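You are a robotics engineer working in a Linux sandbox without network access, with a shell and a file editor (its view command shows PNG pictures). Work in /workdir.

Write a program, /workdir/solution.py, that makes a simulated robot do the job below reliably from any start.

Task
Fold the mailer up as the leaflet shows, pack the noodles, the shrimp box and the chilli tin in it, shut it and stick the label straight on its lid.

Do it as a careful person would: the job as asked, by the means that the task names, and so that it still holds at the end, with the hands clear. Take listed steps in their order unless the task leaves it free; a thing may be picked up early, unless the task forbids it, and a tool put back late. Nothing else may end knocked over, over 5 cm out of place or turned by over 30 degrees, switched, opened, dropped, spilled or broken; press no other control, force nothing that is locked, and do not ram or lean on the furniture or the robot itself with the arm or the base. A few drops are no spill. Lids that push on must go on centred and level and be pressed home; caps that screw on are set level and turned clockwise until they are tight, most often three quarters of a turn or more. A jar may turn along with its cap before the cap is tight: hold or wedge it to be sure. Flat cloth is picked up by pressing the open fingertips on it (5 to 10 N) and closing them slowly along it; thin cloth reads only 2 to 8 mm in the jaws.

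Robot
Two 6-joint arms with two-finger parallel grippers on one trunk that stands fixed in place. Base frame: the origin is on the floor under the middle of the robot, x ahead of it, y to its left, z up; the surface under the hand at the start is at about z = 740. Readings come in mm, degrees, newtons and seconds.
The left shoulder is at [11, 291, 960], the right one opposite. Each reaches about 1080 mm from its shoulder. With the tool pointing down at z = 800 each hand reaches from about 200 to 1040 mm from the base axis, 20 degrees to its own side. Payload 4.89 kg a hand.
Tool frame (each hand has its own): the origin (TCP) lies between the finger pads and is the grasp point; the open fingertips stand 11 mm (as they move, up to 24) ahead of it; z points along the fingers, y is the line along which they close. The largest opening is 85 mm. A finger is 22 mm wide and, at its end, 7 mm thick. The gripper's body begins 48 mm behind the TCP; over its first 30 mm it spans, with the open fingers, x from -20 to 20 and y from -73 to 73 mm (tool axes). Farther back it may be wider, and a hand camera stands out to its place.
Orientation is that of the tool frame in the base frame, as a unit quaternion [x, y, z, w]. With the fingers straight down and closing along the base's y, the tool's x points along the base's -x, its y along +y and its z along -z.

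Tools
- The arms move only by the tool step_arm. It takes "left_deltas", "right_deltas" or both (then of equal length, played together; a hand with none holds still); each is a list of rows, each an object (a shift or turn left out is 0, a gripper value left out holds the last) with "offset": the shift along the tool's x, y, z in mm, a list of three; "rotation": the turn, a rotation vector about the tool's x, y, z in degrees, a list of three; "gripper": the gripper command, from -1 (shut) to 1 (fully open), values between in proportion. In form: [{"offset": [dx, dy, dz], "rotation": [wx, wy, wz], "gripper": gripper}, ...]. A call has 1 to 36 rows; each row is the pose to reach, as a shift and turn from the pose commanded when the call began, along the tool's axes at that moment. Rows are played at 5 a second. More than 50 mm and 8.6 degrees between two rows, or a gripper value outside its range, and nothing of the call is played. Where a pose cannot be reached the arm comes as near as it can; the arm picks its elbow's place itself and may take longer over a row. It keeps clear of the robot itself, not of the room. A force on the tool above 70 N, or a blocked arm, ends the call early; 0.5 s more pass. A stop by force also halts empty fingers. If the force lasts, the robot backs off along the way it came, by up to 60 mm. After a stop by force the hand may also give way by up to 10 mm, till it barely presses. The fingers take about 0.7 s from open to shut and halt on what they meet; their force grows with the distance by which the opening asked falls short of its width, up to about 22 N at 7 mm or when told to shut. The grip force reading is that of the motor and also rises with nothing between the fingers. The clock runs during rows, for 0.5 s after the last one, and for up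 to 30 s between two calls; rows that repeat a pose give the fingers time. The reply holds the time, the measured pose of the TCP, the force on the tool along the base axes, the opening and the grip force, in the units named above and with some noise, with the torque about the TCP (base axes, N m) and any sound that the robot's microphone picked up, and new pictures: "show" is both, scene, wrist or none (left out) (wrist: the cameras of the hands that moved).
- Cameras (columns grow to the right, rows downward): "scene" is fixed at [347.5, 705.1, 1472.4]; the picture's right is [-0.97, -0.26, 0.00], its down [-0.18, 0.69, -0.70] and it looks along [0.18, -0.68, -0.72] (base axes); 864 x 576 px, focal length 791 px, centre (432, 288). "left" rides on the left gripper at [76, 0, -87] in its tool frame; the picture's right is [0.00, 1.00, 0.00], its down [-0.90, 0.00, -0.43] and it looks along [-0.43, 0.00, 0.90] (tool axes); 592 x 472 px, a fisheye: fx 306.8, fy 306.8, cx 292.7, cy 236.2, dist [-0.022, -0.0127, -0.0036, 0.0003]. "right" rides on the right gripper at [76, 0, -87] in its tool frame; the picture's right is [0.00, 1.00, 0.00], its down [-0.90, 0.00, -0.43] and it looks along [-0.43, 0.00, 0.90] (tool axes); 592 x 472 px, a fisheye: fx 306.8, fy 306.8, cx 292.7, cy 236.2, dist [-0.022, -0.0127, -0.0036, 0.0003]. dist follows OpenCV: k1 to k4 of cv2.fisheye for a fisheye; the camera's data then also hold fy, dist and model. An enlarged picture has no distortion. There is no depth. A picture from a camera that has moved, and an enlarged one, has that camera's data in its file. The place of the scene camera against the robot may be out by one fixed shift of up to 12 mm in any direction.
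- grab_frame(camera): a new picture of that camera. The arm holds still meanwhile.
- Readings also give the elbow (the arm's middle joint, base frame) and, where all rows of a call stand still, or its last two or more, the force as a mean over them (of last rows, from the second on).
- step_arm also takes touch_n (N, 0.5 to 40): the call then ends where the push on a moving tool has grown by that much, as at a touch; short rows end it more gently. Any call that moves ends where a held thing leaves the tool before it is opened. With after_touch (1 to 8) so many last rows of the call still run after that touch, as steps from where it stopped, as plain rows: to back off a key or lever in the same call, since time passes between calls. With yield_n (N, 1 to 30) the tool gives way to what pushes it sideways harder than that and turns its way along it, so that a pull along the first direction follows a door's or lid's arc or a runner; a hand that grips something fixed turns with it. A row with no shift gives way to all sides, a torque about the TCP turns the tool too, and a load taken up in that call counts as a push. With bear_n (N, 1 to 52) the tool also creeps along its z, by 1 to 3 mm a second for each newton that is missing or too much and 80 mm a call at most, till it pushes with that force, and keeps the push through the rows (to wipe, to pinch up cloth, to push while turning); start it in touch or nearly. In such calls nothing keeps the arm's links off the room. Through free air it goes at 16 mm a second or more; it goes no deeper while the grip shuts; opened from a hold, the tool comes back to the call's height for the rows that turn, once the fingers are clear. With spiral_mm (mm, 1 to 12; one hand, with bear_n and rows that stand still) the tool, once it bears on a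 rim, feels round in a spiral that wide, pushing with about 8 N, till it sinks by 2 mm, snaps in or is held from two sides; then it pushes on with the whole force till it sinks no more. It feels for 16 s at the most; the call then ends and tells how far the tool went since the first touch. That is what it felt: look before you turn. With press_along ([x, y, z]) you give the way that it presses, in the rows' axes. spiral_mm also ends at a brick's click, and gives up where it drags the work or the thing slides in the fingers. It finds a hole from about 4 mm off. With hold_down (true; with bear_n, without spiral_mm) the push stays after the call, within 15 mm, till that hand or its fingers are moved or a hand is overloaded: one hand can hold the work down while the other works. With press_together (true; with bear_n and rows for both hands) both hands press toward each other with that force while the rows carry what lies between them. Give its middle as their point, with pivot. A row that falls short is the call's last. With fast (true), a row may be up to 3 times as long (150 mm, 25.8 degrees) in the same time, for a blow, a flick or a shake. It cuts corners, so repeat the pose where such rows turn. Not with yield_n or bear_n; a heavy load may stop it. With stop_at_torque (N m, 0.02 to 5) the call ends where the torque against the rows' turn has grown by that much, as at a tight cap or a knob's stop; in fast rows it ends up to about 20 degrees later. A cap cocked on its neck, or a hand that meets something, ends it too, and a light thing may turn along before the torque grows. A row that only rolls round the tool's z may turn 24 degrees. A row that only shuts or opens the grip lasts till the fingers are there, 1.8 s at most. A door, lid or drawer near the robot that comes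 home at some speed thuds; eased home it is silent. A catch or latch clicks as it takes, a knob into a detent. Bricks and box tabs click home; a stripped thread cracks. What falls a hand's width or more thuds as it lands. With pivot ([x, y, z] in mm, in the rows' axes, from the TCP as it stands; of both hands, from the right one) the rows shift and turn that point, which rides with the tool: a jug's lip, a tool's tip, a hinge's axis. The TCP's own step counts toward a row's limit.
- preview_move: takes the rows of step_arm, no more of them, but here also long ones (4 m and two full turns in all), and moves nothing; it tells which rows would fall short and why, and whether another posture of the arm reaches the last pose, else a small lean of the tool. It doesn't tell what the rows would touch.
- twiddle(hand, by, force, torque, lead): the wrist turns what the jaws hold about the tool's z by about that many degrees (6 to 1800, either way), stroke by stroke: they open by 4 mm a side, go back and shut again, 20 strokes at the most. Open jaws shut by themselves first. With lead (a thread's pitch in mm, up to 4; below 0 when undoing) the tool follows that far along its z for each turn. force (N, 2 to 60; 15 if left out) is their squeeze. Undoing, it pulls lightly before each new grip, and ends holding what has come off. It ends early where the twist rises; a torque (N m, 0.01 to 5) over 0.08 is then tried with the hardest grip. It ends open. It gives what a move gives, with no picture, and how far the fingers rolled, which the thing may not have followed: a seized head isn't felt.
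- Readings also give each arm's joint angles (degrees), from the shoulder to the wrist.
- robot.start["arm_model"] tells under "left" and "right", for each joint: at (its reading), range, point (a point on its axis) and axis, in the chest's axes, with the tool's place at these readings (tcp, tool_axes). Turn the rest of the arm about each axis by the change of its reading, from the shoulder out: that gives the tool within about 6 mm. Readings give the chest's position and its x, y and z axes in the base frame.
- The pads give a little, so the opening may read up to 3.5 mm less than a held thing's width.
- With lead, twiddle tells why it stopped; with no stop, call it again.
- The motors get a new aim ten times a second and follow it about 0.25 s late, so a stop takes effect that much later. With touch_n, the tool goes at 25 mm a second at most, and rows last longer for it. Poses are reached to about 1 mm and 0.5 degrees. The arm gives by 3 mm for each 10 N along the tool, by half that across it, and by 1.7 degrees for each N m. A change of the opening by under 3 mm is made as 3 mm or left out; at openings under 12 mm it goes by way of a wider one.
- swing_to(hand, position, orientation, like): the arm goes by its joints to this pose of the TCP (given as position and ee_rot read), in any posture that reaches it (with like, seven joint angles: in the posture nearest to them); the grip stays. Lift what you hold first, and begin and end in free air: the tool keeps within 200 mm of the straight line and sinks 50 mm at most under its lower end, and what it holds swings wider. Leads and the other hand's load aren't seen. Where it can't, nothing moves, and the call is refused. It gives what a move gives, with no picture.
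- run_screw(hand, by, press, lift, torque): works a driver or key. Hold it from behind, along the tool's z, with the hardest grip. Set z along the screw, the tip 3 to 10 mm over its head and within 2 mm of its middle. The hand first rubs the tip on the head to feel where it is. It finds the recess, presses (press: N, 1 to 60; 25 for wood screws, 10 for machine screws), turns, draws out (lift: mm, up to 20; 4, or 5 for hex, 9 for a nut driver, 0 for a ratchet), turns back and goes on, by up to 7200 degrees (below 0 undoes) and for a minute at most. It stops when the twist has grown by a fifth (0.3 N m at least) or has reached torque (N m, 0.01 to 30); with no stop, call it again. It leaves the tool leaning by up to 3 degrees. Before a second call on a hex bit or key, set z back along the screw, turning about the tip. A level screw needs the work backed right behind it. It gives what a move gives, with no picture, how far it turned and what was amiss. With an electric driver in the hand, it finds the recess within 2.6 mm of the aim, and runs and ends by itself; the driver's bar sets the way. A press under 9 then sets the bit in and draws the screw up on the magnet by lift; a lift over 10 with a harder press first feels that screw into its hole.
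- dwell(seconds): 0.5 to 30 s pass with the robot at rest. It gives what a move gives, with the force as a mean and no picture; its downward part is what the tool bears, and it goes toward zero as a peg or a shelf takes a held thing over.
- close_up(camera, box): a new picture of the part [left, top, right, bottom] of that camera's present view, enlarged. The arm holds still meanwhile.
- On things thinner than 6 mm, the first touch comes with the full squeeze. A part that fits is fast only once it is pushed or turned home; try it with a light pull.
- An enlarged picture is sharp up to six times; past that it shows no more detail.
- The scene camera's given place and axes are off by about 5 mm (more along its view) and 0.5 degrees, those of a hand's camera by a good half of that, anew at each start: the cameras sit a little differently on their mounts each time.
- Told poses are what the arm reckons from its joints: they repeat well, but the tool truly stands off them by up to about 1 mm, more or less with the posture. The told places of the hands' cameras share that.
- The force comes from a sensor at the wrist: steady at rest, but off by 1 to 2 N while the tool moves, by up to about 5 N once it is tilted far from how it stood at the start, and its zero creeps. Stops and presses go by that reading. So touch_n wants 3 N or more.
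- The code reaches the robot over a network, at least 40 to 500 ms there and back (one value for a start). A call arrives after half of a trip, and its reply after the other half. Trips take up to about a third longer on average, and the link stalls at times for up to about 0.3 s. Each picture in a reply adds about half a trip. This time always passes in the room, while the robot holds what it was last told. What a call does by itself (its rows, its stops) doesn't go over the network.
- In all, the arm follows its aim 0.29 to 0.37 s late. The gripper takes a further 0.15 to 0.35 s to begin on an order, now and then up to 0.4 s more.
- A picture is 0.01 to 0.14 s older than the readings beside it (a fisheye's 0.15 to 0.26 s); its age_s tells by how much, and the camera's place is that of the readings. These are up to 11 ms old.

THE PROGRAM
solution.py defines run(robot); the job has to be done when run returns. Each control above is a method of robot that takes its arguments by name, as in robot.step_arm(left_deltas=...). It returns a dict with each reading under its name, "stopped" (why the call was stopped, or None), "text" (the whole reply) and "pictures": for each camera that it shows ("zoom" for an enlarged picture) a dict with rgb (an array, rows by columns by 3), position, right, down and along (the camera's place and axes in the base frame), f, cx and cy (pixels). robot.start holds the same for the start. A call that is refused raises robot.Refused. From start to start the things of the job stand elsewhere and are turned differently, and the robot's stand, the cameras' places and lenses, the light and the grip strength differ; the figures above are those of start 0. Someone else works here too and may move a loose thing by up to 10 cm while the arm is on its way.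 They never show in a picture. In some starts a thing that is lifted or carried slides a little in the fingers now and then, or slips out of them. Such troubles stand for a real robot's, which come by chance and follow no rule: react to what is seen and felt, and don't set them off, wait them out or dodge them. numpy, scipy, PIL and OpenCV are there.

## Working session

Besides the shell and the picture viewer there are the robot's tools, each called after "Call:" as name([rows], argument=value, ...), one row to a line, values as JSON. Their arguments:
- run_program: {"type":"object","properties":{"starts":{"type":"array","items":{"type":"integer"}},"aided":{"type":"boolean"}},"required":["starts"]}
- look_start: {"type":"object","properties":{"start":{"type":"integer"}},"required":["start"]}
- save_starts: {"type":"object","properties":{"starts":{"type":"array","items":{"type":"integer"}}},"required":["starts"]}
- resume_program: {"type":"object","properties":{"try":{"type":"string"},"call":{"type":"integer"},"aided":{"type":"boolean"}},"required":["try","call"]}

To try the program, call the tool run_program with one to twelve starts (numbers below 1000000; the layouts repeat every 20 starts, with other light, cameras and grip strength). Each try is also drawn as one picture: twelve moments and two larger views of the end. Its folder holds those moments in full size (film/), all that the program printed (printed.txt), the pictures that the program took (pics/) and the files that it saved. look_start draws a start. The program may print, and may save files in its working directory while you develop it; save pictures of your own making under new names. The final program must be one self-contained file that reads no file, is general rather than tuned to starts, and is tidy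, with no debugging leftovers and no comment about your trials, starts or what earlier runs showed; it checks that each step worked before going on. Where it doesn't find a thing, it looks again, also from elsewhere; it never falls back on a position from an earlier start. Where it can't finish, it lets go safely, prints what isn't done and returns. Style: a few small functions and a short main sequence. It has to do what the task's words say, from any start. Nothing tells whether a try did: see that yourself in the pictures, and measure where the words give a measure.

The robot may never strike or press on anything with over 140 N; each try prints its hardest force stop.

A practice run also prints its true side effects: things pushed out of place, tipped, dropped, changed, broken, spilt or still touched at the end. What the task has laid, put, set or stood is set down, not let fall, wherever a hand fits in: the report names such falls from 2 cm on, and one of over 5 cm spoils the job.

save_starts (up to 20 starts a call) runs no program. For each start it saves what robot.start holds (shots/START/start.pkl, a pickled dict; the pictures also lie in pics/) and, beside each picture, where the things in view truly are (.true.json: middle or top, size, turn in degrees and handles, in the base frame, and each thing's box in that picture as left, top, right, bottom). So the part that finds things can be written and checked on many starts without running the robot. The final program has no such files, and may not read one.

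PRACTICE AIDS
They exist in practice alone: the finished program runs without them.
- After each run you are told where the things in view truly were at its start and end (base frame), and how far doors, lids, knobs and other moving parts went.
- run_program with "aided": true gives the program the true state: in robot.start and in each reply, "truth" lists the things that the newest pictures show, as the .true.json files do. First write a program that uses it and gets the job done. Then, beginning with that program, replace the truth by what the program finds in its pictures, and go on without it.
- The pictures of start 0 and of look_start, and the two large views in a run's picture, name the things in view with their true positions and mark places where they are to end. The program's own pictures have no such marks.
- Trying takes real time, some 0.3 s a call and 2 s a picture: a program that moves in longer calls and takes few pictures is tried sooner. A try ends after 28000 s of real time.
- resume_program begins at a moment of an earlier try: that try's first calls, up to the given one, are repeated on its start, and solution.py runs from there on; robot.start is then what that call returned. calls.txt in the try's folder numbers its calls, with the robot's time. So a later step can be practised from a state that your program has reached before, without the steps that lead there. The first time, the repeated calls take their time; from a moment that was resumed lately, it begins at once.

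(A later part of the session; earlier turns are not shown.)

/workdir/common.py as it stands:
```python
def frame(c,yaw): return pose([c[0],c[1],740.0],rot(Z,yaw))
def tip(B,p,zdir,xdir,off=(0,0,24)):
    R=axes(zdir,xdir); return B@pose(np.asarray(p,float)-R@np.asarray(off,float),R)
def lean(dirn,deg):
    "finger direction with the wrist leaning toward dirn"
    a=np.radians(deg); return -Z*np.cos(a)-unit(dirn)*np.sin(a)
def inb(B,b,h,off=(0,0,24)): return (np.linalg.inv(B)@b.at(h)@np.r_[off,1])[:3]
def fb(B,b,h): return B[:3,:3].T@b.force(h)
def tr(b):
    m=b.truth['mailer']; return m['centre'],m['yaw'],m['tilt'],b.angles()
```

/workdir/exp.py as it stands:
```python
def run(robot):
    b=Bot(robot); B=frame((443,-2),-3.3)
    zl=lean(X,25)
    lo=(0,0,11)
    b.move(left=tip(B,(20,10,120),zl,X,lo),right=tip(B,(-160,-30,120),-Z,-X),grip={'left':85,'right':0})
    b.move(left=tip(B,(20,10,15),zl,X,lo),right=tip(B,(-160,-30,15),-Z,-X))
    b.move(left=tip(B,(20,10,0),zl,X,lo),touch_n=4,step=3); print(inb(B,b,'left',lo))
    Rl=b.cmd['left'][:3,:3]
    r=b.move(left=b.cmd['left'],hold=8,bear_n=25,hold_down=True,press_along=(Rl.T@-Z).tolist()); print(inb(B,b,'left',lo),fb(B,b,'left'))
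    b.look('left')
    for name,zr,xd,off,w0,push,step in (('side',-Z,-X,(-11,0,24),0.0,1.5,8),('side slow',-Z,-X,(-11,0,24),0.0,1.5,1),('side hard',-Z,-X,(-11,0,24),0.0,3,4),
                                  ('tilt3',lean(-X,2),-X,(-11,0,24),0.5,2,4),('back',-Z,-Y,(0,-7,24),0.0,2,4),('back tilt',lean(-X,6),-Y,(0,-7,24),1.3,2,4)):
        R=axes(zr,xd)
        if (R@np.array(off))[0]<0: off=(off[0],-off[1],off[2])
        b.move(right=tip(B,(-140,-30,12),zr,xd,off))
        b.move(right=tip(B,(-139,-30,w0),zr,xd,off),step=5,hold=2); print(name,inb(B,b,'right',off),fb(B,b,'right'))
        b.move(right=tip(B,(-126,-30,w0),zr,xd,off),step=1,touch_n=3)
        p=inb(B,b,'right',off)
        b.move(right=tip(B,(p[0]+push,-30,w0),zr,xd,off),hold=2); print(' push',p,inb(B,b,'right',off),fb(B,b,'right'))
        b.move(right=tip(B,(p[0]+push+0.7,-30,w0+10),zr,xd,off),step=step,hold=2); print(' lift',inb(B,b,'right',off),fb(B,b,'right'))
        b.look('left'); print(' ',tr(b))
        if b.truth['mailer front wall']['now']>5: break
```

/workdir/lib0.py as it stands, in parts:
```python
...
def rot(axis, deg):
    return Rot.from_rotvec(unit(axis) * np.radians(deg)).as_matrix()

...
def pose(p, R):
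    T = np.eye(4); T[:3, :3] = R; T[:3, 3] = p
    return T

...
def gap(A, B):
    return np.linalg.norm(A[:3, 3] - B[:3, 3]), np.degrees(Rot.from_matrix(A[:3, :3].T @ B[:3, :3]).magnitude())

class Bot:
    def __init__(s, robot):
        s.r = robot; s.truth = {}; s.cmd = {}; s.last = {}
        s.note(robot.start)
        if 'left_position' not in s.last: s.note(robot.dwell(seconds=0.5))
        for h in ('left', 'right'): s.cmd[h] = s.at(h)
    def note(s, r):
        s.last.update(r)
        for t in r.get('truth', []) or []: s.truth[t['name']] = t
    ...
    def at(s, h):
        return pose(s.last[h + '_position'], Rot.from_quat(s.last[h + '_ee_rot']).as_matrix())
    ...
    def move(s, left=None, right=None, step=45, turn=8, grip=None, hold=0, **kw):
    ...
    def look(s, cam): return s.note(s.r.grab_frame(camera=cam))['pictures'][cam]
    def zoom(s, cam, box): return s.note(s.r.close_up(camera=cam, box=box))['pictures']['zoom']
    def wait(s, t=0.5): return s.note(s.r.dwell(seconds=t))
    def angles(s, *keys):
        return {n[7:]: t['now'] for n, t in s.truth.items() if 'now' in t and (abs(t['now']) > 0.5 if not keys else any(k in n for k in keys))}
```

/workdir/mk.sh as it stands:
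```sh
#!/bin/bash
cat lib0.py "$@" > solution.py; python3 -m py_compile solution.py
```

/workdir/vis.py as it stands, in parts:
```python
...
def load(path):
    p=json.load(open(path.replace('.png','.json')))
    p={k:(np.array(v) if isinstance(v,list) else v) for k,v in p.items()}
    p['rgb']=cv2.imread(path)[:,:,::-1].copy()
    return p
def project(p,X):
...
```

Call:
run_program(starts=[0], aided=true)

```text
start 0: the program crashed; ended at 8 s after 4 calls; force stops 0; side effects: none; picture: runs/007_start0/film.png
truly, at the start (base frame, mm): mailer middle [443.0, -2.0, 741.0], turned -93.0 degrees; noodles middle [568.0, -365.0, 758.0], turned -83.0 degrees; mailer inside top [447.0, -2.0, 743.0], turned -93.0 degrees; shrimp box middle [480.0, -368.0, 758.0], turned -88.0 degrees; chilli tin middle [393.0, -381.0, 758.0], turned -85.0 degrees; label middle [519.0, 289.0, 815.0], turned -57.0 degrees; mailer left lid wing middle [644.0, 101.0, 741.0], turned to 0.0 degrees (shut 90.0, open 0.0); mailer lid middle [637.0, -14.0, 741.0], turned to -0.0 degrees (shut 90.0, open 0.0); mailer tuck flap middle [730.0, -19.0, 741.0], turned to -0.0 degrees (shut 90.0, open 0.0); mailer left back ear middle [547.0, 115.0, 741.0], turned to 0.0 degrees (shut 90.0, open 0.0); mailer back wall middle [541.0, -8.0, 741.0], turned to -0.0 degrees (shut 90.0, open 0.0); mailer right lid wing middle [630.0, -128.0, 741.0], turned to 0.0 degrees (shut 90.0, open 0.0); goods board middle [480.0, -373.0, 745.0], turned -85.0 degrees; mailer right back ear middle [532.0, -130.0, 741.0], turned to 0.0 degrees (shut 90.0, open 0.0); mailer left outer wall middle [451.0, 133.0, 741.0], turned to 0.0 degrees (shut 90.0, open 0.0); mailer left wall top middle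 [453.0, 172.0, 741.0], turned to 0.0 degrees (shut 90.0, open 0.0)
truly, at the end (base frame, mm): mailer middle [443.0, -2.0, 741.0], turned -93.0 degrees; noodles middle [568.0, -365.0, 758.0], turned -83.0 degrees; mailer inside top [447.0, -2.0, 743.0], turned -93.0 degrees; shrimp box middle [480.0, -368.0, 758.0], turned -88.0 degrees; chilli tin middle [393.0, -381.0, 758.0], turned -85.0 degrees; label middle [519.0, 289.0, 815.0], turned -57.0 degrees; mailer right front ear middle [339.0, -119.0, 741.0], turned to -0.0 degrees (shut 90.0, open 0.0); mailer back wall middle [541.0, -8.0, 741.0], turned to -0.0 degrees (shut 90.0, open 0.0); mailer front wall middle [345.0, 4.0, 741.0], turned to 0.0 degrees (shut 90.0, open 0.0); mailer left back ear middle [547.0, 115.0, 741.0], turned to 0.0 degrees (shut 90.0, open 0.0); mailer left outer wall middle [451.0, 133.0, 741.0], turned to 0.0 degrees (shut 90.0, open 0.0); mailer right outer wall middle [435.0, -137.0, 741.0], turned to 0.0 degrees (shut 90.0, open 0.0); mailer lid middle [637.0, -14.0, 741.0], turned to -0.0 degrees (shut 90.0, open 0.0); mailer right back ear middle [532.0, -130.0, 741.0], turned to 0.0 degrees (shut 90.0, open 0.0); mailer left wall top middle [453.0, 172.0, 741.0], turned to 0.0 degrees (shut 90.0, open 0.0); mailer right wall top middle [433.0, -177.0, 741.0], turned to 0.0 degrees (shut 90.0, open 0.0)
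truly, parts that move: mailer left lid wing turns from 90 (shut) to 0 (open) degrees: 0 at the start, 0 to 0 on the way, 0 at the end; mailer lid turns from 90 (shut) to 0 (open) degrees: -0 at the start, -0 to -0 on the way, -0 at the end; mailer tuck flap turns from 90 (shut) to 0 (open) degrees: -0 at the start, -0 to -0 on the way, -0 at the end; mailer left back ear turns from 90 (shut) to 0 (open) degrees: 0 at the start, 0 to 0 on the way, 0 at the end; mailer back wall turns from 90 (shut) to 0 (open) degrees: -0 at the start, -0 to -0 on the way, -0 at the end; mailer right lid wing turns from 90 (shut) to 0 (open) degrees: 0 at the start, 0 to 0 on the way, 0 at the end; mailer right back ear turns from 90 (shut) to 0 (open) degrees: 0 at the start, 0 to 0 on the way, 0 at the end; mailer left outer wall turns from 90 (shut) to 0 (open) degrees: 0 at the start, 0 to 0 on the way, 0 at the end
  off left 34.9 27.7 
  off right 67.7 0.4 
  off left 122.6 27.3 
  off right 104.3 0.4 
  off left 102.2 21.4 
Traceback (most recent call last):
  File "solution.py", line 102, in run
    b.move(left=tip(B,(20,10,0),zl,X,lo),touch_n=4,step=3); print(inb(B,b,'left',lo))
    ~~~~~~^^^^^^^^^^^^^^^^^^^^^^^^^^^^^^^^^^^^^^^^^^^^^^^^
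  File "solution.py", line 65, in move
    r = s.note(s.r.step_arm(**args, **kw))
               ~~~~~~~~~~~~^^^^^^^^^^^^^^
Refused: row 1 steps farther than a row can; nothing moved
```

```bash
cd /workdir; cat > kin.py <<'EOF'
import pickle, numpy as np
from scipy.spatial.transform import Rotation as Rot
M=pickle.load(open('/workdir/shots/0/start.pkl','rb'))['arm_model']
IDX=[0,1,3,4,5,6]
def fk(h,q,full=False):
    m=M[h]; T=np.eye(4); pts=[]; axs=[]
    for i,a in zip(IDX,q):
        ax=np.array(m['axis'][i]); ax=ax/np.linalg.norm(ax); p=np.array(m['point'][i])+[0,0,960]
        pts.append(T[:3,:3]@p+T[:3,3]); axs.append(T[:3,:3]@ax)
        R=Rot.from_rotvec(ax*np.radians(a-m['at'][i])).as_matrix(); D=np.eye(4); D[:3,:3]=R; D[:3,3]=p-R@p; T=T@D
    E=np.eye(4); E[:3,:3]=np.array(m['tool_axes']).T; E[:3,3]=np.array(m['tcp'])+[0,0,960]
    return (T@E,np.array(pts),np.array(axs)) if full else T@E
def ik(h,T,q=None):
    q=np.array([M[h]['at'][i] for i in IDX],float) if q is None else np.array(q,float)
    for it in range(200):
        E,P,A=fk(h,q,True)
        e=np.r_[(T[:3,3]-E[:3,3])/200,Rot.from_matrix(T[:3,:3]@E[:3,:3].T).as_rotvec()]
        if np.linalg.norm(e)<1e-4: break
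        J=np.vstack([np.cross(A,E[:3,3]-P).T/200,A.T])
        d=np.degrees(np.linalg.solve(J.T@J+1e-3*np.eye(6),J.T@e)); q+=d*min(1,15/np.abs(d).max())
    q[5]=(q[5]+180)%360-180
    return q,np.linalg.norm(e)
def ok(h,q):
    r=np.array([M[h]['range'][i] for i in IDX]); return np.minimum(q-r[:,0],r[:,1]-q).min()
EOF
python3 - <<'EOF'
import re
s=open('/workdir/lib0.py').read()
s=s.replace("class Bot:","""DOWN = np.diag([-1.0, 1.0, -1.0])

def split(h, T):
    "Lean (a rotation vector) and heading of a hand, the heading within the wrist's range."
    w = np.cross(-Z, T[:3, 2]); n = np.linalg.norm(w)
    w = w / max(n, 1e-9) * np.arctan2(n, -T[2, 2])
    H = Rot.from_rotvec(-w).as_matrix() @ T[:3, :3] @ DOWN
    wrist = T[:3, 3] - 242 * T[:3, 2]; side = 1 if h == 'left' else -1
    d = wrist[:2] - [60, 420 * side]
    arm = np.arctan2(d[1], d[0]) + side * np.arcsin(min(1, 130 / np.linalg.norm(d)))
    return w, arm + (np.arctan2(H[1, 0], H[0, 0]) - arm + np.pi) % (2 * np.pi) - np.pi

def way(h, A, B, n=8):
    (w0, a0), (w1, a1) = split(h, A), split(h, B)
    return [pose(A[:3, 3] + s * (B[:3, 3] - A[:3, 3]), Rot.from_rotvec(w0 + s * (w1 - w0)).as_matrix() @ rot(Z, np.degrees(a0 + s * (a1 - a0))) @ DOWN) for s in np.arange(1, n + 1) / n]

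class Bot:
    def fly(s, left=None, right=None, **kw):
        g = {h: T for h, T in (('left', left), ('right', right)) if T is not None}
        n = max(max(int(gap(s.cmd[h], T)[0] / 44) + 1, int((gap(s.cmd[h], T)[1] + 2 * max(0, np.degrees(abs(split(h, T)[1] - split(h, s.cmd[h])[1])) - 180)) / 7.5) + 1) for h, T in g.items())
        return s.move(**{h: way(h, s.cmd[h], T, n) for h, T in g.items()}, **kw)""")
s=s.replace("""                    s.cmd[h] = s.at(h)
                elif""","""                    s.cmd[h] = s.at(h)
                    if not r['stopped'] and 'bear_n' not in kw and 'yield_n' not in kw: raise RuntimeError('fell short: ' + r['text'][-600:])
                elif""")
open('/workdir/lib0.py','w').write(s)
EOF
sed -i "s/b.move(left=tip(B,(20,10,120),zl,X,lo)/b.fly(left=tip(B,(20,10,120),zl,X,lo)/; s/b.move(right=tip(B,(-140,-30,12),zr,xd,off))/b.fly(right=tip(B,(-140,-30,12),zr,xd,off))/" exp.py; ./mk.sh common.py exp.py
python3 -c "
exec(open('solution.py').read())
from kin import *
B=frame((443,-2),-3.3)
for h,T in (('left',tip(B,(20,10,0),lean(X,25),X)),('right',tip(B,(-135,-30,0),-Z,-X)),('right',tip(B,(-135,-30,0),-Z,-Y))):
    print(ik(h,T),np.degrees(split(h,T)[1]))
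"
```

```text
(array([  27.5,   39.7,   93.1,  109.8,   80. , -157.8]), np.float64(2.931221146615104e-07)) -183.3
(array([ 41.4,  22.6, 129.5, 152.1,  90. ,  44.7]), np.float64(2.0701898958237644e-07)) -3.2999999999999985
(array([ 41.4,  22.6, 129.5, 152.1,  90. , -45.3]), np.float64(1.1869997662192577e-07)) 86.7
```

Call:
run_program(starts=[0], aided=true)

```text
start 0: the program ran to its end; ended at 68 s after 41 calls; force stops 0; side effects: kit box is still touched; picture: runs/008_start0/film.png
truly, at the start (base frame, mm): mailer middle [443.0, -2.0, 741.0], turned -93.0 degrees; noodles middle [568.0, -365.0, 758.0], turned -83.0 degrees; mailer inside top [447.0, -2.0, 743.0], turned -93.0 degrees; shrimp box middle [480.0, -368.0, 758.0], turned -88.0 degrees; chilli tin middle [393.0, -381.0, 758.0], turned -85.0 degrees; label middle [519.0, 289.0, 815.0], turned -57.0 degrees; mailer left lid wing middle [644.0, 101.0, 741.0], turned to 0.0 degrees (shut 90.0, open 0.0); mailer lid middle [637.0, -14.0, 741.0], turned to -0.0 degrees (shut 90.0, open 0.0); mailer tuck flap middle [730.0, -19.0, 741.0], turned to -0.0 degrees (shut 90.0, open 0.0); mailer left back ear middle [547.0, 115.0, 741.0], turned to 0.0 degrees (shut 90.0, open 0.0); mailer back wall middle [541.0, -8.0, 741.0], turned to -0.0 degrees (shut 90.0, open 0.0); mailer right lid wing middle [630.0, -128.0, 741.0], turned to 0.0 degrees (shut 90.0, open 0.0); goods board middle [480.0, -373.0, 745.0], turned -85.0 degrees; mailer right back ear middle [532.0, -130.0, 741.0], turned to 0.0 degrees (shut 90.0, open 0.0); mailer left outer wall middle [451.0, 133.0, 741.0], turned to 0.0 degrees (shut 90.0, open 0.0); mailer left wall top middle [453.0, 172.0, 741.0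], turned to 0.0 degrees (shut 90.0, open 0.0)
truly, at the end (base frame, mm): mailer middle [444.0, -2.0, 741.0], turned -93.0 degrees; mailer inside top [448.0, -3.0, 743.0], turned -93.0 degrees; label middle [519.0, 289.0, 815.0], turned -57.0 degrees; mailer front wall middle [346.0, 3.0, 742.0], turned to 1.3 degrees (shut 90.0, open 0.0); mailer back wall middle [542.0, -8.0, 741.0], turned to 0.0 degrees (shut 90.0, open 0.0); mailer right front ear middle [340.0, -119.0, 742.0], turned to -0.0 degrees (shut 90.0, open 0.0); mailer left outer wall middle [452.0, 132.0, 741.0], turned to 0.0 degrees (shut 90.0, open 0.0); mailer left back ear middle [547.0, 114.0, 741.0], turned to 0.0 degrees (shut 90.0, open 0.0); mailer right outer wall middle [436.0, -137.0, 741.0], turned to 0.0 degrees (shut 90.0, open 0.0); mailer right back ear middle [533.0, -131.0, 741.0], turned to 0.0 degrees (shut 90.0, open 0.0); mailer left front ear middle [354.0, 126.0, 742.0], turned to -0.0 degrees (shut 90.0, open 0.0); mailer left wall top middle [454.0, 172.0, 742.0], turned to -0.0 degrees (shut 90.0, open 0.0); mailer lid middle [638.0, -14.0, 741.0], turned to -0.0 degrees (shut 90.0, open 0.0); mailer right wall top middle [433.0, -177.0, 742.0], turned to -0.0 degrees (shut 90.0, open 0.0); mailer left lid wing middle [645.0, 100.0, 741.0], turned to 0.0 degrees (shut 90.0, open 0.0); mailer left inner wall middle [456.0, 211.0, 742.0], turned to -0.0 degrees (shut 90.0, open 0.0)
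truly, parts that move: mailer left lid wing turns from 90 (shut) to 0 (open) degrees: 0 at the start, 0 to 0 on the way, 0 at the end; mailer lid turns from 90 (shut) to 0 (open) degrees: -0 at the start, -0 to -0 on the way, -0 at the end; mailer tuck flap turns from 90 (shut) to 0 (open) degrees: -0 at the start, -0 to -0 on the way, -0 at the end; mailer left back ear turns from 90 (shut) to 0 (open) degrees: 0 at the start, 0 to 0 on the way, 0 at the end; mailer back wall turns from 90 (shut) to 0 (open) degrees: -0 at the start, -0 to -0 on the way, 0 at the end; mailer right lid wing turns from 90 (shut) to 0 (open) degrees: 0 at the start, 0 to 0 on the way, 0 at the end; mailer right back ear turns from 90 (shut) to 0 (open) degrees: 0 at the start, 0 to 0 on the way, 0 at the end; mailer left outer wall turns from 90 (shut) to 0 (open) degrees: 0 at the start, 0 to 0 on the way, 0 at the end
[19.9 10.1  7.4]
[19.8 10.   6.9] [-6.7  2.3 24. ]
side [-138.8  -29.5    0.2] [-0.1  0.1  0.3]
 push [-138.6  -30.     0.1] [-136.9  -29.    -0.2] [-0.3  0.1  1.9]
 lift [-136.5  -30.2    9.7] [ 0.2  0.  -0.6]
  ([443.0, -2.0, 741.0], -93.0, 0, {})
side slow [-138.8  -30.2   -0. ] [-0.5 -0.2  1.4]
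 push [-136.6  -29.9    0. ] [-135.3  -30.    -0.1] [0.3 0.  0. ]
 lift [-134.9  -30.     9.5] [-0.5  0.1 -0.6]
  ([443.0, -2.0, 741.0], -93.0, 0, {})
side hard [-139.2  -29.5   -0.1] [-0.4  0.1  1. ]
 push [-136.7  -29.8    0. ] [-134.2  -30.3   -0.2] [-2.   0.4  2.4]
 lift [-133.6  -29.6    9.4] [ 0.   0.  -0.6]
  ([443.0, -2.0, 741.0], -93.0, 0, {'front wall': 1.0})
tilt3 [-139.2  -29.9    0.3] [-0.5 -0.   1.8]
 push [-138.6  -30.5    0.3] [-136.4  -29.7    0.7] [-0.4  0.5  0. ]
 lift [-135.3  -29.8   10.7] [-0.1  0.4 -0.6]
  ([443.0, -2.0, 741.0], -93.0, 0, {'front wall': 1.0})
back [-138.7  -30.2    0. ] [-0.3  1.   1.1]
 push [-134.9  -29.3    0.2] [-133.3  -29.5   -0.2] [-0.8  0.9  1.2]
 lift [-132.3  -30.     9. ] [-0.4 -0.1 -0.5]
  ([444.0, -2.0, 741.0], -93.0, 0, {'front wall': 1.0})
back tilt [-138.5  -30.     0.9] [-0.3 -0.   0.2]
 push [-134.8  -30.2    1.2] [-133.4  -29.9    1.1] [-0.3  0.4  1.5]
 lift [-132.6  -29.9   10.9] [ 0.1 -0.1 -0.2]
  ([444.0, -2.0, 741.0], -93.0, 0, {'front wall': 1.3})
```

```bash
cd /workdir; head -7 runs/008_start0/calls.txt; cat > exp.py <<'EOF'
def run(robot):
    b=Bot(robot); B=frame((443,-2),-3.3)
    zr,xd,off,w0=-Z,-X,(-11,0,24),0.9
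    b.move(right=tip(B,(-139,-20,w0),zr,xd,off),step=5,hold=2)
    u=-135
    while u<-128:
        b.move(right=tip(B,(u,-20,w0),zr,xd,off),hold=3); f=fb(B,b,'right'); print('push',u,inb(B,b,'right',off),f)
        if f[0]<-7: break
        u+=1
    for w in (2,3,4,6,9,13,18):
        b.move(right=tip(B,(u+w*w/146,-20,w),zr,xd,off),hold=3); print('lift',w,inb(B,b,'right',off),fb(B,b,'right'))
        b.look('left'); print(' ',tr(b))
    b.zoom('left',[200,100,400,300])
EOF
./mk.sh common.py exp.py
```

```text
1 6.0 s step_arm
2 7.4 s step_arm
3 9.2 s step_arm
4 11.9 s step_arm
5 12.2 s grab_frame
6 13.4 s step_arm
7 15.3 s step_arm
```

Call:
resume_program(try="008_start0", call=4, aided=true)

```text
start 0: the program ran to its end; ended at 39 s after 22 calls; force stops 0; side effects: kit box is still touched; picture: runs/009_start0/film.png
truly, at the start (base frame, mm): mailer middle [443.0, -2.0, 741.0], turned -93.0 degrees; noodles middle [568.0, -365.0, 758.0], turned -83.0 degrees; mailer inside top [447.0, -2.0, 743.0], turned -93.0 degrees; shrimp box middle [480.0, -368.0, 758.0], turned -88.0 degrees; chilli tin middle [393.0, -381.0, 758.0], turned -85.0 degrees; label middle [519.0, 289.0, 815.0], turned -57.0 degrees; mailer left lid wing middle [644.0, 101.0, 741.0], turned to 0.0 degrees (shut 90.0, open 0.0); mailer lid middle [637.0, -14.0, 741.0], turned to -0.0 degrees (shut 90.0, open 0.0); mailer tuck flap middle [730.0, -19.0, 741.0], turned to -0.0 degrees (shut 90.0, open 0.0); mailer left back ear middle [547.0, 115.0, 741.0], turned to 0.0 degrees (shut 90.0, open 0.0); mailer back wall middle [541.0, -8.0, 741.0], turned to -0.0 degrees (shut 90.0, open 0.0); mailer right lid wing middle [630.0, -128.0, 741.0], turned to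 0.0 degrees (shut 90.0, open 0.0); goods board middle [480.0, -373.0, 745.0], turned -85.0 degrees; mailer right back ear middle [532.0, -130.0, 741.0], turned to 0.0 degrees (shut 90.0, open 0.0); mailer left outer wall middle [451.0, 133.0, 741.0], turned to 0.0 degrees (shut 90.0, open 0.0); mailer left wall top middle [453.0, 172.0, 741.0], turned to 0.0 degrees (shut 90.0, open 0.0)
truly, at the end (base frame, mm): mailer middle [446.0, -3.0, 741.0], turned -93.0 degrees; noodles middle [568.0, -365.0, 758.0], turned -83.0 degrees; mailer inside top [450.0, -3.0, 743.0], turned -93.0 degrees; shrimp box middle [480.0, -368.0, 758.0], turned -88.0 degrees; chilli tin middle [393.0, -381.0, 758.0], turned -85.0 degrees; label middle [519.0, 289.0, 815.0], turned -57.0 degrees; mailer front wall middle [348.0, 3.0, 742.0], turned to 0.6 degrees (shut 90.0, open 0.0); mailer back wall middle [544.0, -8.0, 741.0], turned to 0.0 degrees (shut 90.0, open 0.0); mailer right front ear middle [343.0, -120.0, 742.0], turned to 0.0 degrees (shut 90.0, open 0.0); mailer left outer wall middle [453.0, 132.0, 742.0], turned to 0.0 degrees (shut 90.0, open 0.0); mailer left back ear middle [549.0, 115.0, 742.0], turned to 0.0 degrees (shut 90.0, open 0.0); mailer right outer wall middle [438.0, -137.0, 742.0], turned to 0.1 degrees (shut 90.0, open 0.0); mailer right back ear middle [536.0, -130.0, 742.0], turned to 0.0 degrees (shut 90.0, open 0.0); mailer left front ear middle [356.0, 125.0, 742.0], turned to 0.0 degrees (shut 90.0, open 0.0); mailer left wall top middle [455.0, 172.0, 742.0], turned to 0.0 degrees (shut 90.0, open 0.0); mailer lid middle [640.0, -13.0, 741.0], turned to -0.0 degrees (shut 90.0, open 0.0)
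truly, parts that move: mailer left lid wing turns from 90 (shut) to 0 (open) degrees: 0 at the start, 0 to 0 on the way, 0 at the end; mailer lid turns from 90 (shut) to 0 (open) degrees: -0 at the start, -0 to -0 on the way, -0 at the end; mailer tuck flap turns from 90 (shut) to 0 (open) degrees: -0 at the start, -0 to -0 on the way, -0 at the end; mailer left back ear turns from 90 (shut) to 0 (open) degrees: 0 at the start, 0 to 0 on the way, 0 at the end; mailer back wall turns from 90 (shut) to 0 (open) degrees: -0 at the start, -0 to -0 on the way, 0 at the end; mailer right lid wing turns from 90 (shut) to 0 (open) degrees: 0 at the start, 0 to 0 on the way, 0 at the end; mailer right back ear turns from 90 (shut) to 0 (open) degrees: 0 at the start, 0 to 0 on the way, 0 at the end; mailer left outer wall turns from 90 (shut) to 0 (open) degrees: 0 at the start, 0 to 0 on the way, 0 at the end
push -135 [-135.2  -20.2    1.1] [-0.3  0.1 -0.1]
push -134 [-134.4  -20.3    0.6] [-2.7 -0.7  0.4]
push -133 [-134.2  -20.2    0.7] [-4.9 -1.4  0.8]
push -132 [-133.8  -20.4    0.7] [-5.3 -1.5  0.3]
push -131 [-132.4  -20.6    0.8] [-6.6 -0.6  0.5]
push -130 [-132.2  -20.5    0.8] [-8.6 -2.2  0.9]
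lift 2 [-131.7  -20.6    1.4] [-8.2 -0.5 -0.8]
  ([446.0, -3.0, 741.0], -93.0, 0, {})
lift 3 [-131.8  -20.6    1.9] [-6.  -1.8 -0.9]
  ([446.0, -3.0, 741.0], -93.0, 0, {'front wall': 1.0})
lift 4 [-131.6  -20.6    3.3] [-6.3 -2.1 -0.9]
  ([446.0, -3.0, 741.0], -93.0, 0, {'front wall': 1.9})
lift 6 [-131.4  -20.7    5.5] [-6.3 -2.1 -1.4]
  ([446.0, -3.0, 741.0], -93.0, 0, {'front wall': 3.6})
lift 9 [-129.3  -19.7    9. ] [-0.3 -0.  -0.3]
  ([446.0, -3.0, 741.0], -93.0, 0, {'front wall': 0.6})
lift 13 [-128.8  -20.6   12.8] [-0.1 -0.1 -0.6]
  ([446.0, -3.0, 741.0], -93.0, 0, {'front wall': 0.6})
lift 18 [-128.   -20.3   18.3] [-0.1 -0.  -0.5]
  ([446.0, -3.0, 741.0], -93.0, 0, {'front wall': 0.6})
```

```bash
cd /workdir; cat >> common.py <<'EOF'
def press(b,h,n,hold=8,**kw):
    R=b.cmd[h][:3,:3]
    return b.move(**{h:b.cmd[h]},hold=hold,bear_n=n,press_along=(R.T@-Z).tolist(),**kw)
def shift(T,d): return pose(T[:3,3]+np.asarray(d,float),T[:3,:3])
def arc(th,L,rho,lam):
    "leading vertex (out, up) from hinge for a finger leaning lam outward"
    t=np.radians(th); d=np.array([np.cos(t),np.sin(t)]); n=np.array([np.sin(t),-np.cos(t)])
    if th>=90-lam: return rho*d+1.5*n+[0,1.5]
    l=np.radians(lam); return L*d+1.5*n+[0,1.5]-(L-rho)*np.array([np.sin(l),np.cos(l)])
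EOF
cat > exp.py <<'EOF'
def run(robot):
    b=Bot(robot); B=frame((443,-2),-3.3)
    b.move(right=shift(b.cmd['right'],(-40,0,80)))
    press(b,'left',8); print(fb(B,b,'left'))
    R=b.cmd['left'][:3,:3]
    b.move(left=shift(b.cmd['left'],(-50,0,0)),step=8,bear_n=8,press_along=(R.T@-Z).tolist()); print(inb(B,b,'left',(0,0,11)),fb(B,b,'left'))
    press(b,'left',20,hold_down=True)
    b.look('left'); print(tr(b))
    c=b.truth['mailer']['centre']; B=frame(c,-3.3)
    lam=35; zr=lean(-X,lam); off=(-11,0,24)
    def P(th):
        o,w=arc(th,73,60,lam); return tip(B,(-61.3-o,-20,w),zr,-X,off)
    b.fly(right=shift(P(0),(-20,0,40))); b.move(right=[shift(P(0),(-20,0,-5)),P(-3)],step=10,hold=2); b.wait(); f0=fb(B,b,'right'); print(f0)
    cur=-3
    def to(th,pic=False):
        nonlocal cur
        n=int(abs(th-cur)/5)+1
        b.move(right=[P(cur+(th-cur)*(i+1)/n) for i in range(n)],hold=4); cur=th
        f=fb(B,b,'right')-f0; o,w=arc(th,73,60,lam)
        if th<90-lam: o,w=73*np.cos(np.radians(th)),73*np.sin(np.radians(th))
        if pic: b.look('left')
        print(th,f,'torque',round(-(f[0]*w+f[2]*o),0),b.angles() if pic else '')
    for th in (2,5,10,15,20,30): to(th)
    to(30,1); to(20); to(10); to(0,1)
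    for th in (20,30,45): to(th)
    to(60,1); to(45); to(30); to(10,1)
    to(60); to(75); to(90,1); to(75); to(60); to(45);to(20,1)
    b.wait(20); to(20,1)
EOF
./mk.sh common.py exp.py
```

```text
(no output)
```

Call:
resume_program(try="008_start0", call=4, aided=true)

```text
start 0: the program crashed; ended at 24 s after 7 calls; force stops 0; side effects: kit box is still touched; picture: runs/010_start0/film.png
truly, at the start (base frame, mm): mailer middle [443.0, -2.0, 741.0], turned -93.0 degrees; noodles middle [568.0, -365.0, 758.0], turned -83.0 degrees; mailer inside top [447.0, -2.0, 743.0], turned -93.0 degrees; shrimp box middle [480.0, -368.0, 758.0], turned -88.0 degrees; chilli tin middle [393.0, -381.0, 758.0], turned -85.0 degrees; label middle [519.0, 289.0, 815.0], turned -57.0 degrees; mailer left lid wing middle [644.0, 101.0, 741.0], turned to 0.0 degrees (shut 90.0, open 0.0); mailer lid middle [637.0, -14.0, 741.0], turned to -0.0 degrees (shut 90.0, open 0.0); mailer tuck flap middle [730.0, -19.0, 741.0], turned to -0.0 degrees (shut 90.0, open 0.0); mailer left back ear middle [547.0, 115.0, 741.0], turned to 0.0 degrees (shut 90.0, open 0.0); mailer back wall middle [541.0, -8.0, 741.0], turned to -0.0 degrees (shut 90.0, open 0.0); mailer right lid wing middle [630.0, -128.0, 741.0], turned to 0.0 degrees (shut 90.0, open 0.0); goods board middle [480.0, -373.0, 745.0], turned -85.0 degrees; mailer right back ear middle [532.0, -130.0, 741.0], turned to 0.0 degrees (shut 90.0, open 0.0); mailer left outer wall middle [451.0, 133.0, 741.0], turned to 0.0 degrees (shut 90.0, open 0.0); mailer left wall top middle [453.0, 172.0, 741.0], turned to 0.0 degrees (shut 90.0, open 0.0)
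truly, at the end (base frame, mm): mailer middle [404.0, -3.0, 741.0], turned -93.0 degrees; noodles middle [568.0, -365.0, 758.0], turned -83.0 degrees; mailer inside top [408.0, -3.0, 743.0], turned -93.0 degrees; shrimp box middle [480.0, -368.0, 758.0], turned -88.0 degrees; chilli tin middle [393.0, -381.0, 758.0], turned -85.0 degrees; label middle [519.0, 289.0, 815.0], turned -57.0 degrees; mailer back wall middle [502.0, -7.0, 741.0], turned to 0.0 degrees (shut 90.0, open 0.0); mailer front wall middle [306.0, 2.0, 742.0], turned to 0.0 degrees (shut 90.0, open 0.0); mailer left outer wall middle [410.0, 132.0, 741.0], turned to 0.0 degrees (shut 90.0, open 0.0); mailer right front ear middle [302.0, -121.0, 742.0], turned to 0.0 degrees (shut 90.0, open 0.0); mailer left back ear middle [506.0, 115.0, 742.0], turned to 0.0 degrees (shut 90.0, open 0.0); mailer right outer wall middle [397.0, -138.0, 741.0], turned to -0.0 degrees (shut 90.0, open 0.0); mailer right back ear middle [495.0, -130.0, 742.0], turned to 0.0 degrees (shut 90.0, open 0.0); mailer left front ear middle [313.0, 124.0, 742.0], turned to 0.0 degrees (shut 90.0, open 0.0); mailer left wall top middle [412.0, 172.0, 741.0], turned to 0.0 degrees (shut 90.0, open 0.0); mailer lid middle [598.0, -12.0, 741.0], turned to -0.0 degrees (shut 90.0, open 0.0)
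truly, parts that move: mailer left lid wing turns from 90 (shut) to 0 (open) degrees: 0 at the start, 0 to 0 on the way, 0 at the end; mailer lid turns from 90 (shut) to 0 (open) degrees: -0 at the start, -0 to -0 on the way, -0 at the end; mailer tuck flap turns from 90 (shut) to 0 (open) degrees: -0 at the start, -0 to -0 on the way, -0 at the end; mailer left back ear turns from 90 (shut) to 0 (open) degrees: 0 at the start, 0 to 0 on the way, 0 at the end; mailer back wall turns from 90 (shut) to 0 (open) degrees: -0 at the start, -0 to -0 on the way, 0 at the end; mailer right lid wing turns from 90 (shut) to 0 (open) degrees: 0 at the start, 0 to 0 on the way, 0 at the end; mailer right back ear turns from 90 (shut) to 0 (open) degrees: 0 at the start, 0 to 0 on the way, 0 at the end; mailer left outer wall turns from 90 (shut) to 0 (open) degrees: 0 at the start, 0 to 0 on the way, 0 at the end
[-1.7  0.3  7. ]
[-27.7   7.    7.3] [ 3.5  0.4 11.6]
([404.0, -3.0, 741.0], -93.0, 0, {})
  off right 48.4 0.2 
Traceback (most recent call last):
  File "solution.py", line 138, in run
    b.fly(right=shift(P(0),(-20,0,40))); b.move(right=[shift(P(0),(-20,0,-5)),P(-3)],step=10,hold=2); b.wait(); f0=fb(B,b,'right'); print(f0)
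                                         ~~~~~~^^^^^^^^^^^^^^^^^^^^^^^^^^^^^^^^^^^^^^^^^^^^^^^^^^^^^
  File "solution.py", line 92, in move
    if not r['stopped'] and 'bear_n' not in kw and 'yield_n' not in kw: raise RuntimeError('fell short: ' + r['text'][-600:])
                                                                        ^^^^^^^^^^^^^^^^^^^^^^^^^^^^^^^^^^^^^^^^^^^^^^^^^^^^^
RuntimeError: fell short: tion: [233.9, -14.9, 783.1]
right_ee_rot: [0.029, 0.954, -0.009, 0.3]
right_contact_force: [-1.1, -0.6, -0.4]
right_torque: [0.06, -0.17, 0.05]
right_grip_width: 0.0
right_grasp_force: 11.2
right_joint angles: [66.2, 27.4, 0.0, 137.8, 178.9, 122.4, 65.7]
right_elbow: [133.1, -238.0, 1336.9]
right hand out of reach, approached as far as the arm can: row 1 (row 1: the arm would meet the robot's body; short by 9.0 mm and 0.0 degrees)
right joints allow a turn about the tool's z of: [0.0, 0.0]
chest position: [-0.3, 0.1, 960.0]
chest axes: [[1.0, 0.0, 0.0003], [0.0, 1.0, 0.0], [-0.0003, 0.0, 1.0]]
```

```bash
cd /workdir; ls runs/010_start0/film; python3 -c "
from vis import *
p=load('shots/4/pics/000_scene.png')
im=cv2.resize(p['rgb'][:,:,::-1],None,fx=1.3,fy=1.3)
for z,c in ((740,(255,0,0)),(790,(0,255,0)),(840,(0,0,255))):
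  for x0,x1 in ((-60,180),):
    P=project(p,[[x0,550,z],[x1,550,z],[x1,-550,z],[x0,-550,z]])*1.3
    cv2.polylines(im,[P.astype(np.int32)],True,c,1)
a=cv2.imread(sorted(__import__('glob').glob('runs/010_start0/film/*'))[-1])
cv2.imwrite('tmp/a.png',np.hstack([im[:,300:1000],cv2.resize(a,(im.shape[1],im.shape[0]))[:,200:]]))
"
```

```text
00_0s.png
01_0s.png
02_6s.png
03_6s.png
04_12s.png
05_12s.png
06_18s.png
07_18s.png
08_23s.png
09_23s.png
10_24s.png
11_24s.png
```

View /workdir/tmp/a.png

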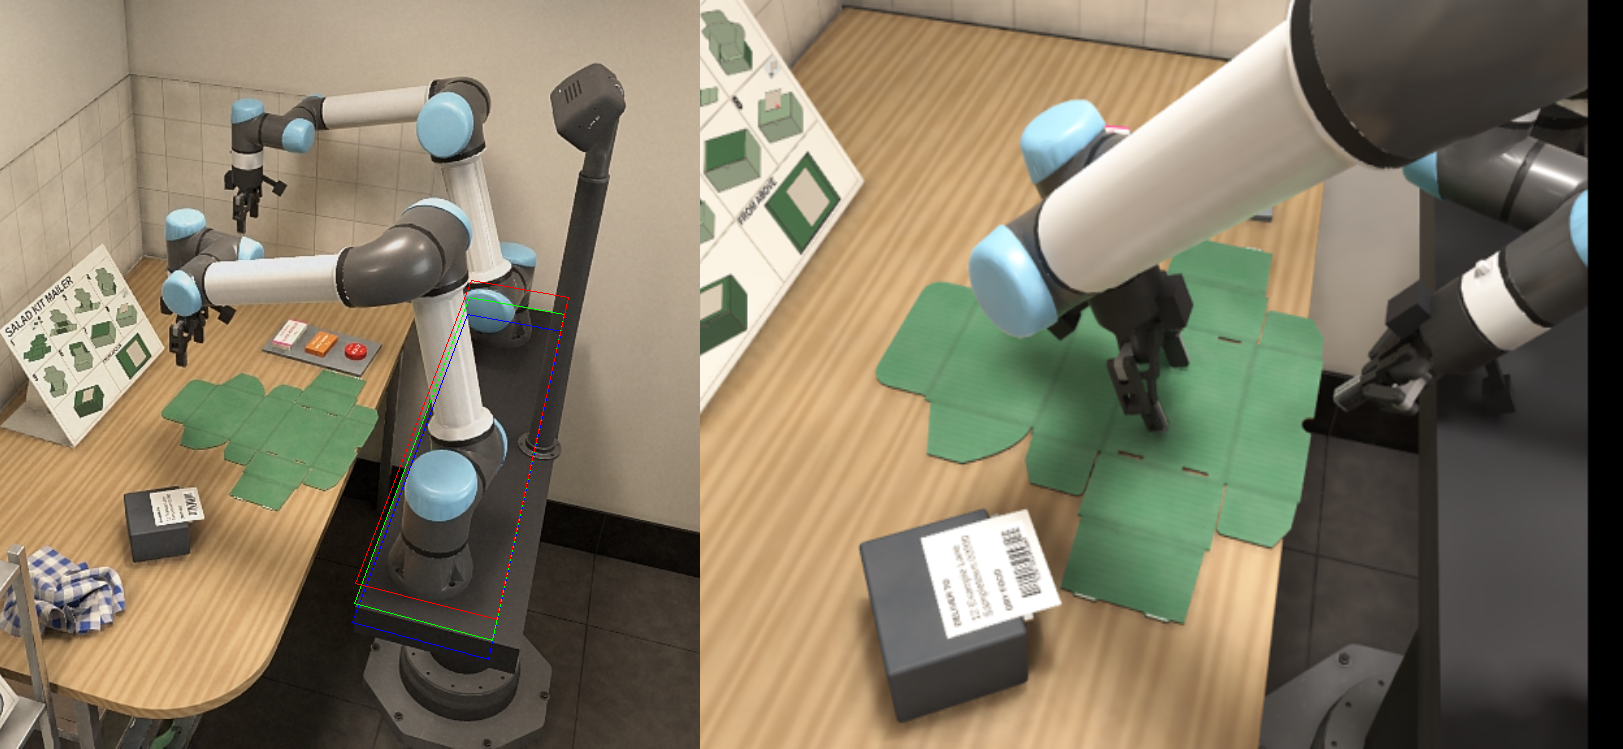

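```bash
cd /workdir; cat runs/010_start0/calls.txt | tail -4; python3 - <<'EOF'
s=open('/workdir/exp.py').read()
a=s.index("    b.move(right=shift(b.cmd['right'],(-40"); e=s.index("    c=b.truth")
s=s[:a]+"    b.look('left')\n"+s[e:]
s=s.replace("off=(-11,0,24)","off=(11,0,24)").replace("zr,-X,off)","zr,X,off)").replace("b.fly(right=shift(P(0),(-20,0,40)))","b.fly(right=shift(P(0),(-20,0,80)))")
open('/workdir/exp.py','w').write(s)
EOF
./mk.sh common.py exp.py
```

```text
8 20.8 s step_arm
9 21.1 s grab_frame
10 23.2 s step_arm
11 24.2 s step_arm
```

Call:
resume_program(try="010_start0", call=8, aided=true)

```text
start 0: the program crashed; ended at 30 s after 3 calls; force stops 0; side effects: kit box is still touched; picture: runs/011_start0/film.png
truly, at the start (base frame, mm): mailer middle [443.0, -2.0, 741.0], turned -93.0 degrees; noodles middle [568.0, -365.0, 758.0], turned -83.0 degrees; mailer inside top [447.0, -2.0, 743.0], turned -93.0 degrees; shrimp box middle [480.0, -368.0, 758.0], turned -88.0 degrees; chilli tin middle [393.0, -381.0, 758.0], turned -85.0 degrees; label middle [519.0, 289.0, 815.0], turned -57.0 degrees; mailer left lid wing middle [644.0, 101.0, 741.0], turned to 0.0 degrees (shut 90.0, open 0.0); mailer lid middle [637.0, -14.0, 741.0], turned to -0.0 degrees (shut 90.0, open 0.0); mailer tuck flap middle [730.0, -19.0, 741.0], turned to -0.0 degrees (shut 90.0, open 0.0); mailer left back ear middle [547.0, 115.0, 741.0], turned to 0.0 degrees (shut 90.0, open 0.0); mailer back wall middle [541.0, -8.0, 741.0], turned to -0.0 degrees (shut 90.0, open 0.0); mailer right lid wing middle [630.0, -128.0, 741.0], turned to 0.0 degrees (shut 90.0, open 0.0); goods board middle [480.0, -373.0, 745.0], turned -85.0 degrees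; mailer right back ear middle [532.0, -130.0, 741.0], turned to 0.0 degrees (shut 90.0, open 0.0); mailer left outer wall middle [451.0, 133.0, 741.0], turned to 0.0 degrees (shut 90.0, open 0.0); mailer left wall top middle [453.0, 172.0, 741.0], turned to 0.0 degrees (shut 90.0, open 0.0)
truly, at the end (base frame, mm): mailer middle [404.0, -3.0, 741.0], turned -93.0 degrees; noodles middle [568.0, -365.0, 758.0], turned -83.0 degrees; mailer inside top [408.0, -3.0, 743.0], turned -93.0 degrees; shrimp box middle [480.0, -368.0, 758.0], turned -88.0 degrees; label middle [519.0, 289.0, 815.0], turned -57.0 degrees; mailer front wall middle [306.0, 2.0, 742.0], turned to 0.0 degrees (shut 90.0, open 0.0); mailer back wall middle [502.0, -7.0, 741.0], turned to 0.0 degrees (shut 90.0, open 0.0); mailer left outer wall middle [410.0, 132.0, 741.0], turned to 0.0 degrees (shut 90.0, open 0.0); mailer right front ear middle [302.0, -121.0, 742.0], turned to 0.0 degrees (shut 90.0, open 0.0); mailer left back ear middle [506.0, 115.0, 742.0], turned to 0.0 degrees (shut 90.0, open 0.0); mailer right outer wall middle [398.0, -138.0, 741.0], turned to -0.0 degrees (shut 90.0, open 0.0); mailer right back ear middle [495.0, -130.0, 742.0], turned to 0.0 degrees (shut 90.0, open 0.0); mailer left front ear middle [313.0, 124.0, 742.0], turned to 0.0 degrees (shut 90.0, open 0.0); mailer left wall top middle [412.0, 172.0, 741.0], turned to 0.0 degrees (shut 90.0, open 0.0); mailer lid middle [598.0, -12.0, 741.0], turned to -0.0 degrees (shut 90.0, open 0.0); mailer right wall top middle [396.0, -177.0, 741.0], turned to 0.0 degrees (shut 90.0, open 0.0)
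truly, parts that move: mailer left lid wing turns from 90 (shut) to 0 (open) degrees: 0 at the start, 0 to 0 on the way, 0 at the end; mailer lid turns from 90 (shut) to 0 (open) degrees: -0 at the start, -0 to -0 on the way, -0 at the end; mailer tuck flap turns from 90 (shut) to 0 (open) degrees: -0 at the start, -0 to -0 on the way, -0 at the end; mailer left back ear turns from 90 (shut) to 0 (open) degrees: 0 at the start, 0 to 0 on the way, 0 at the end; mailer back wall turns from 90 (shut) to 0 (open) degrees: -0 at the start, -0 to -0 on the way, 0 at the end; mailer right lid wing turns from 90 (shut) to 0 (open) degrees: 0 at the start, 0 to 0 on the way, 0 at the end; mailer right back ear turns from 90 (shut) to 0 (open) degrees: 0 at the start, 0 to 0 on the way, 0 at the end; mailer left outer wall turns from 90 (shut) to 0 (open) degrees: 0 at the start, 0 to 0 on the way, 0 at the end
  off right 32.9 0.2 
Traceback (most recent call last):
  File "solution.py", line 133, in run
    b.fly(right=shift(P(0),(-20,0,80))); b.move(right=[shift(P(0),(-20,0,-5)),P(-3)],step=10,hold=2); b.wait(); f0=fb(B,b,'right'); print(f0)
                                         ~~~~~~^^^^^^^^^^^^^^^^^^^^^^^^^^^^^^^^^^^^^^^^^^^^^^^^^^^^^
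  File "solution.py", line 92, in move
    if not r['stopped'] and 'bear_n' not in kw and 'yield_n' not in kw: raise RuntimeError('fell short: ' + r['text'][-600:])
                                                                        ^^^^^^^^^^^^^^^^^^^^^^^^^^^^^^^^^^^^^^^^^^^^^^^^^^^^^
RuntimeError: fell short: : [233.2, -14.5, 764.6]
right_ee_rot: [0.953, -0.028, 0.301, 0.007]
right_contact_force: [-1.5, -0.8, -0.2]
right_torque: [0.09, -0.21, 0.08]
right_grip_width: 0.0
right_grasp_force: 11.4
right_joint angles: [66.3, 31.2, 0.0, 137.8, 183.0, 122.5, -114.4]
right_elbow: [141.9, -215.0, 1323.0]
right hand out of reach, approached as far as the arm can: row 7 (row 7: the arm would meet the robot's body; short by 7.0 mm and 0.0 degrees)
right joints allow a turn about the tool's z of: [0.0, 0.0]
chest position: [-0.2, 0.1, 960.0]
chest axes: [[1.0, 0.0, 0.0003], [0.0, 1.0, 0.0], [-0.0003, 0.0, 1.0]]
```

```bash
cd /workdir; sed -i "s/lam=35/lam=18/; s/(-20,0,80)/(-8,0,80)/; s/(-20,0,-5)/(-8,0,-3)/; s/arc(th,73,60,lam)/arc(th,73,55,lam)/g" exp.py; ./mk.sh common.py exp.py
```

```text
(no output)
```

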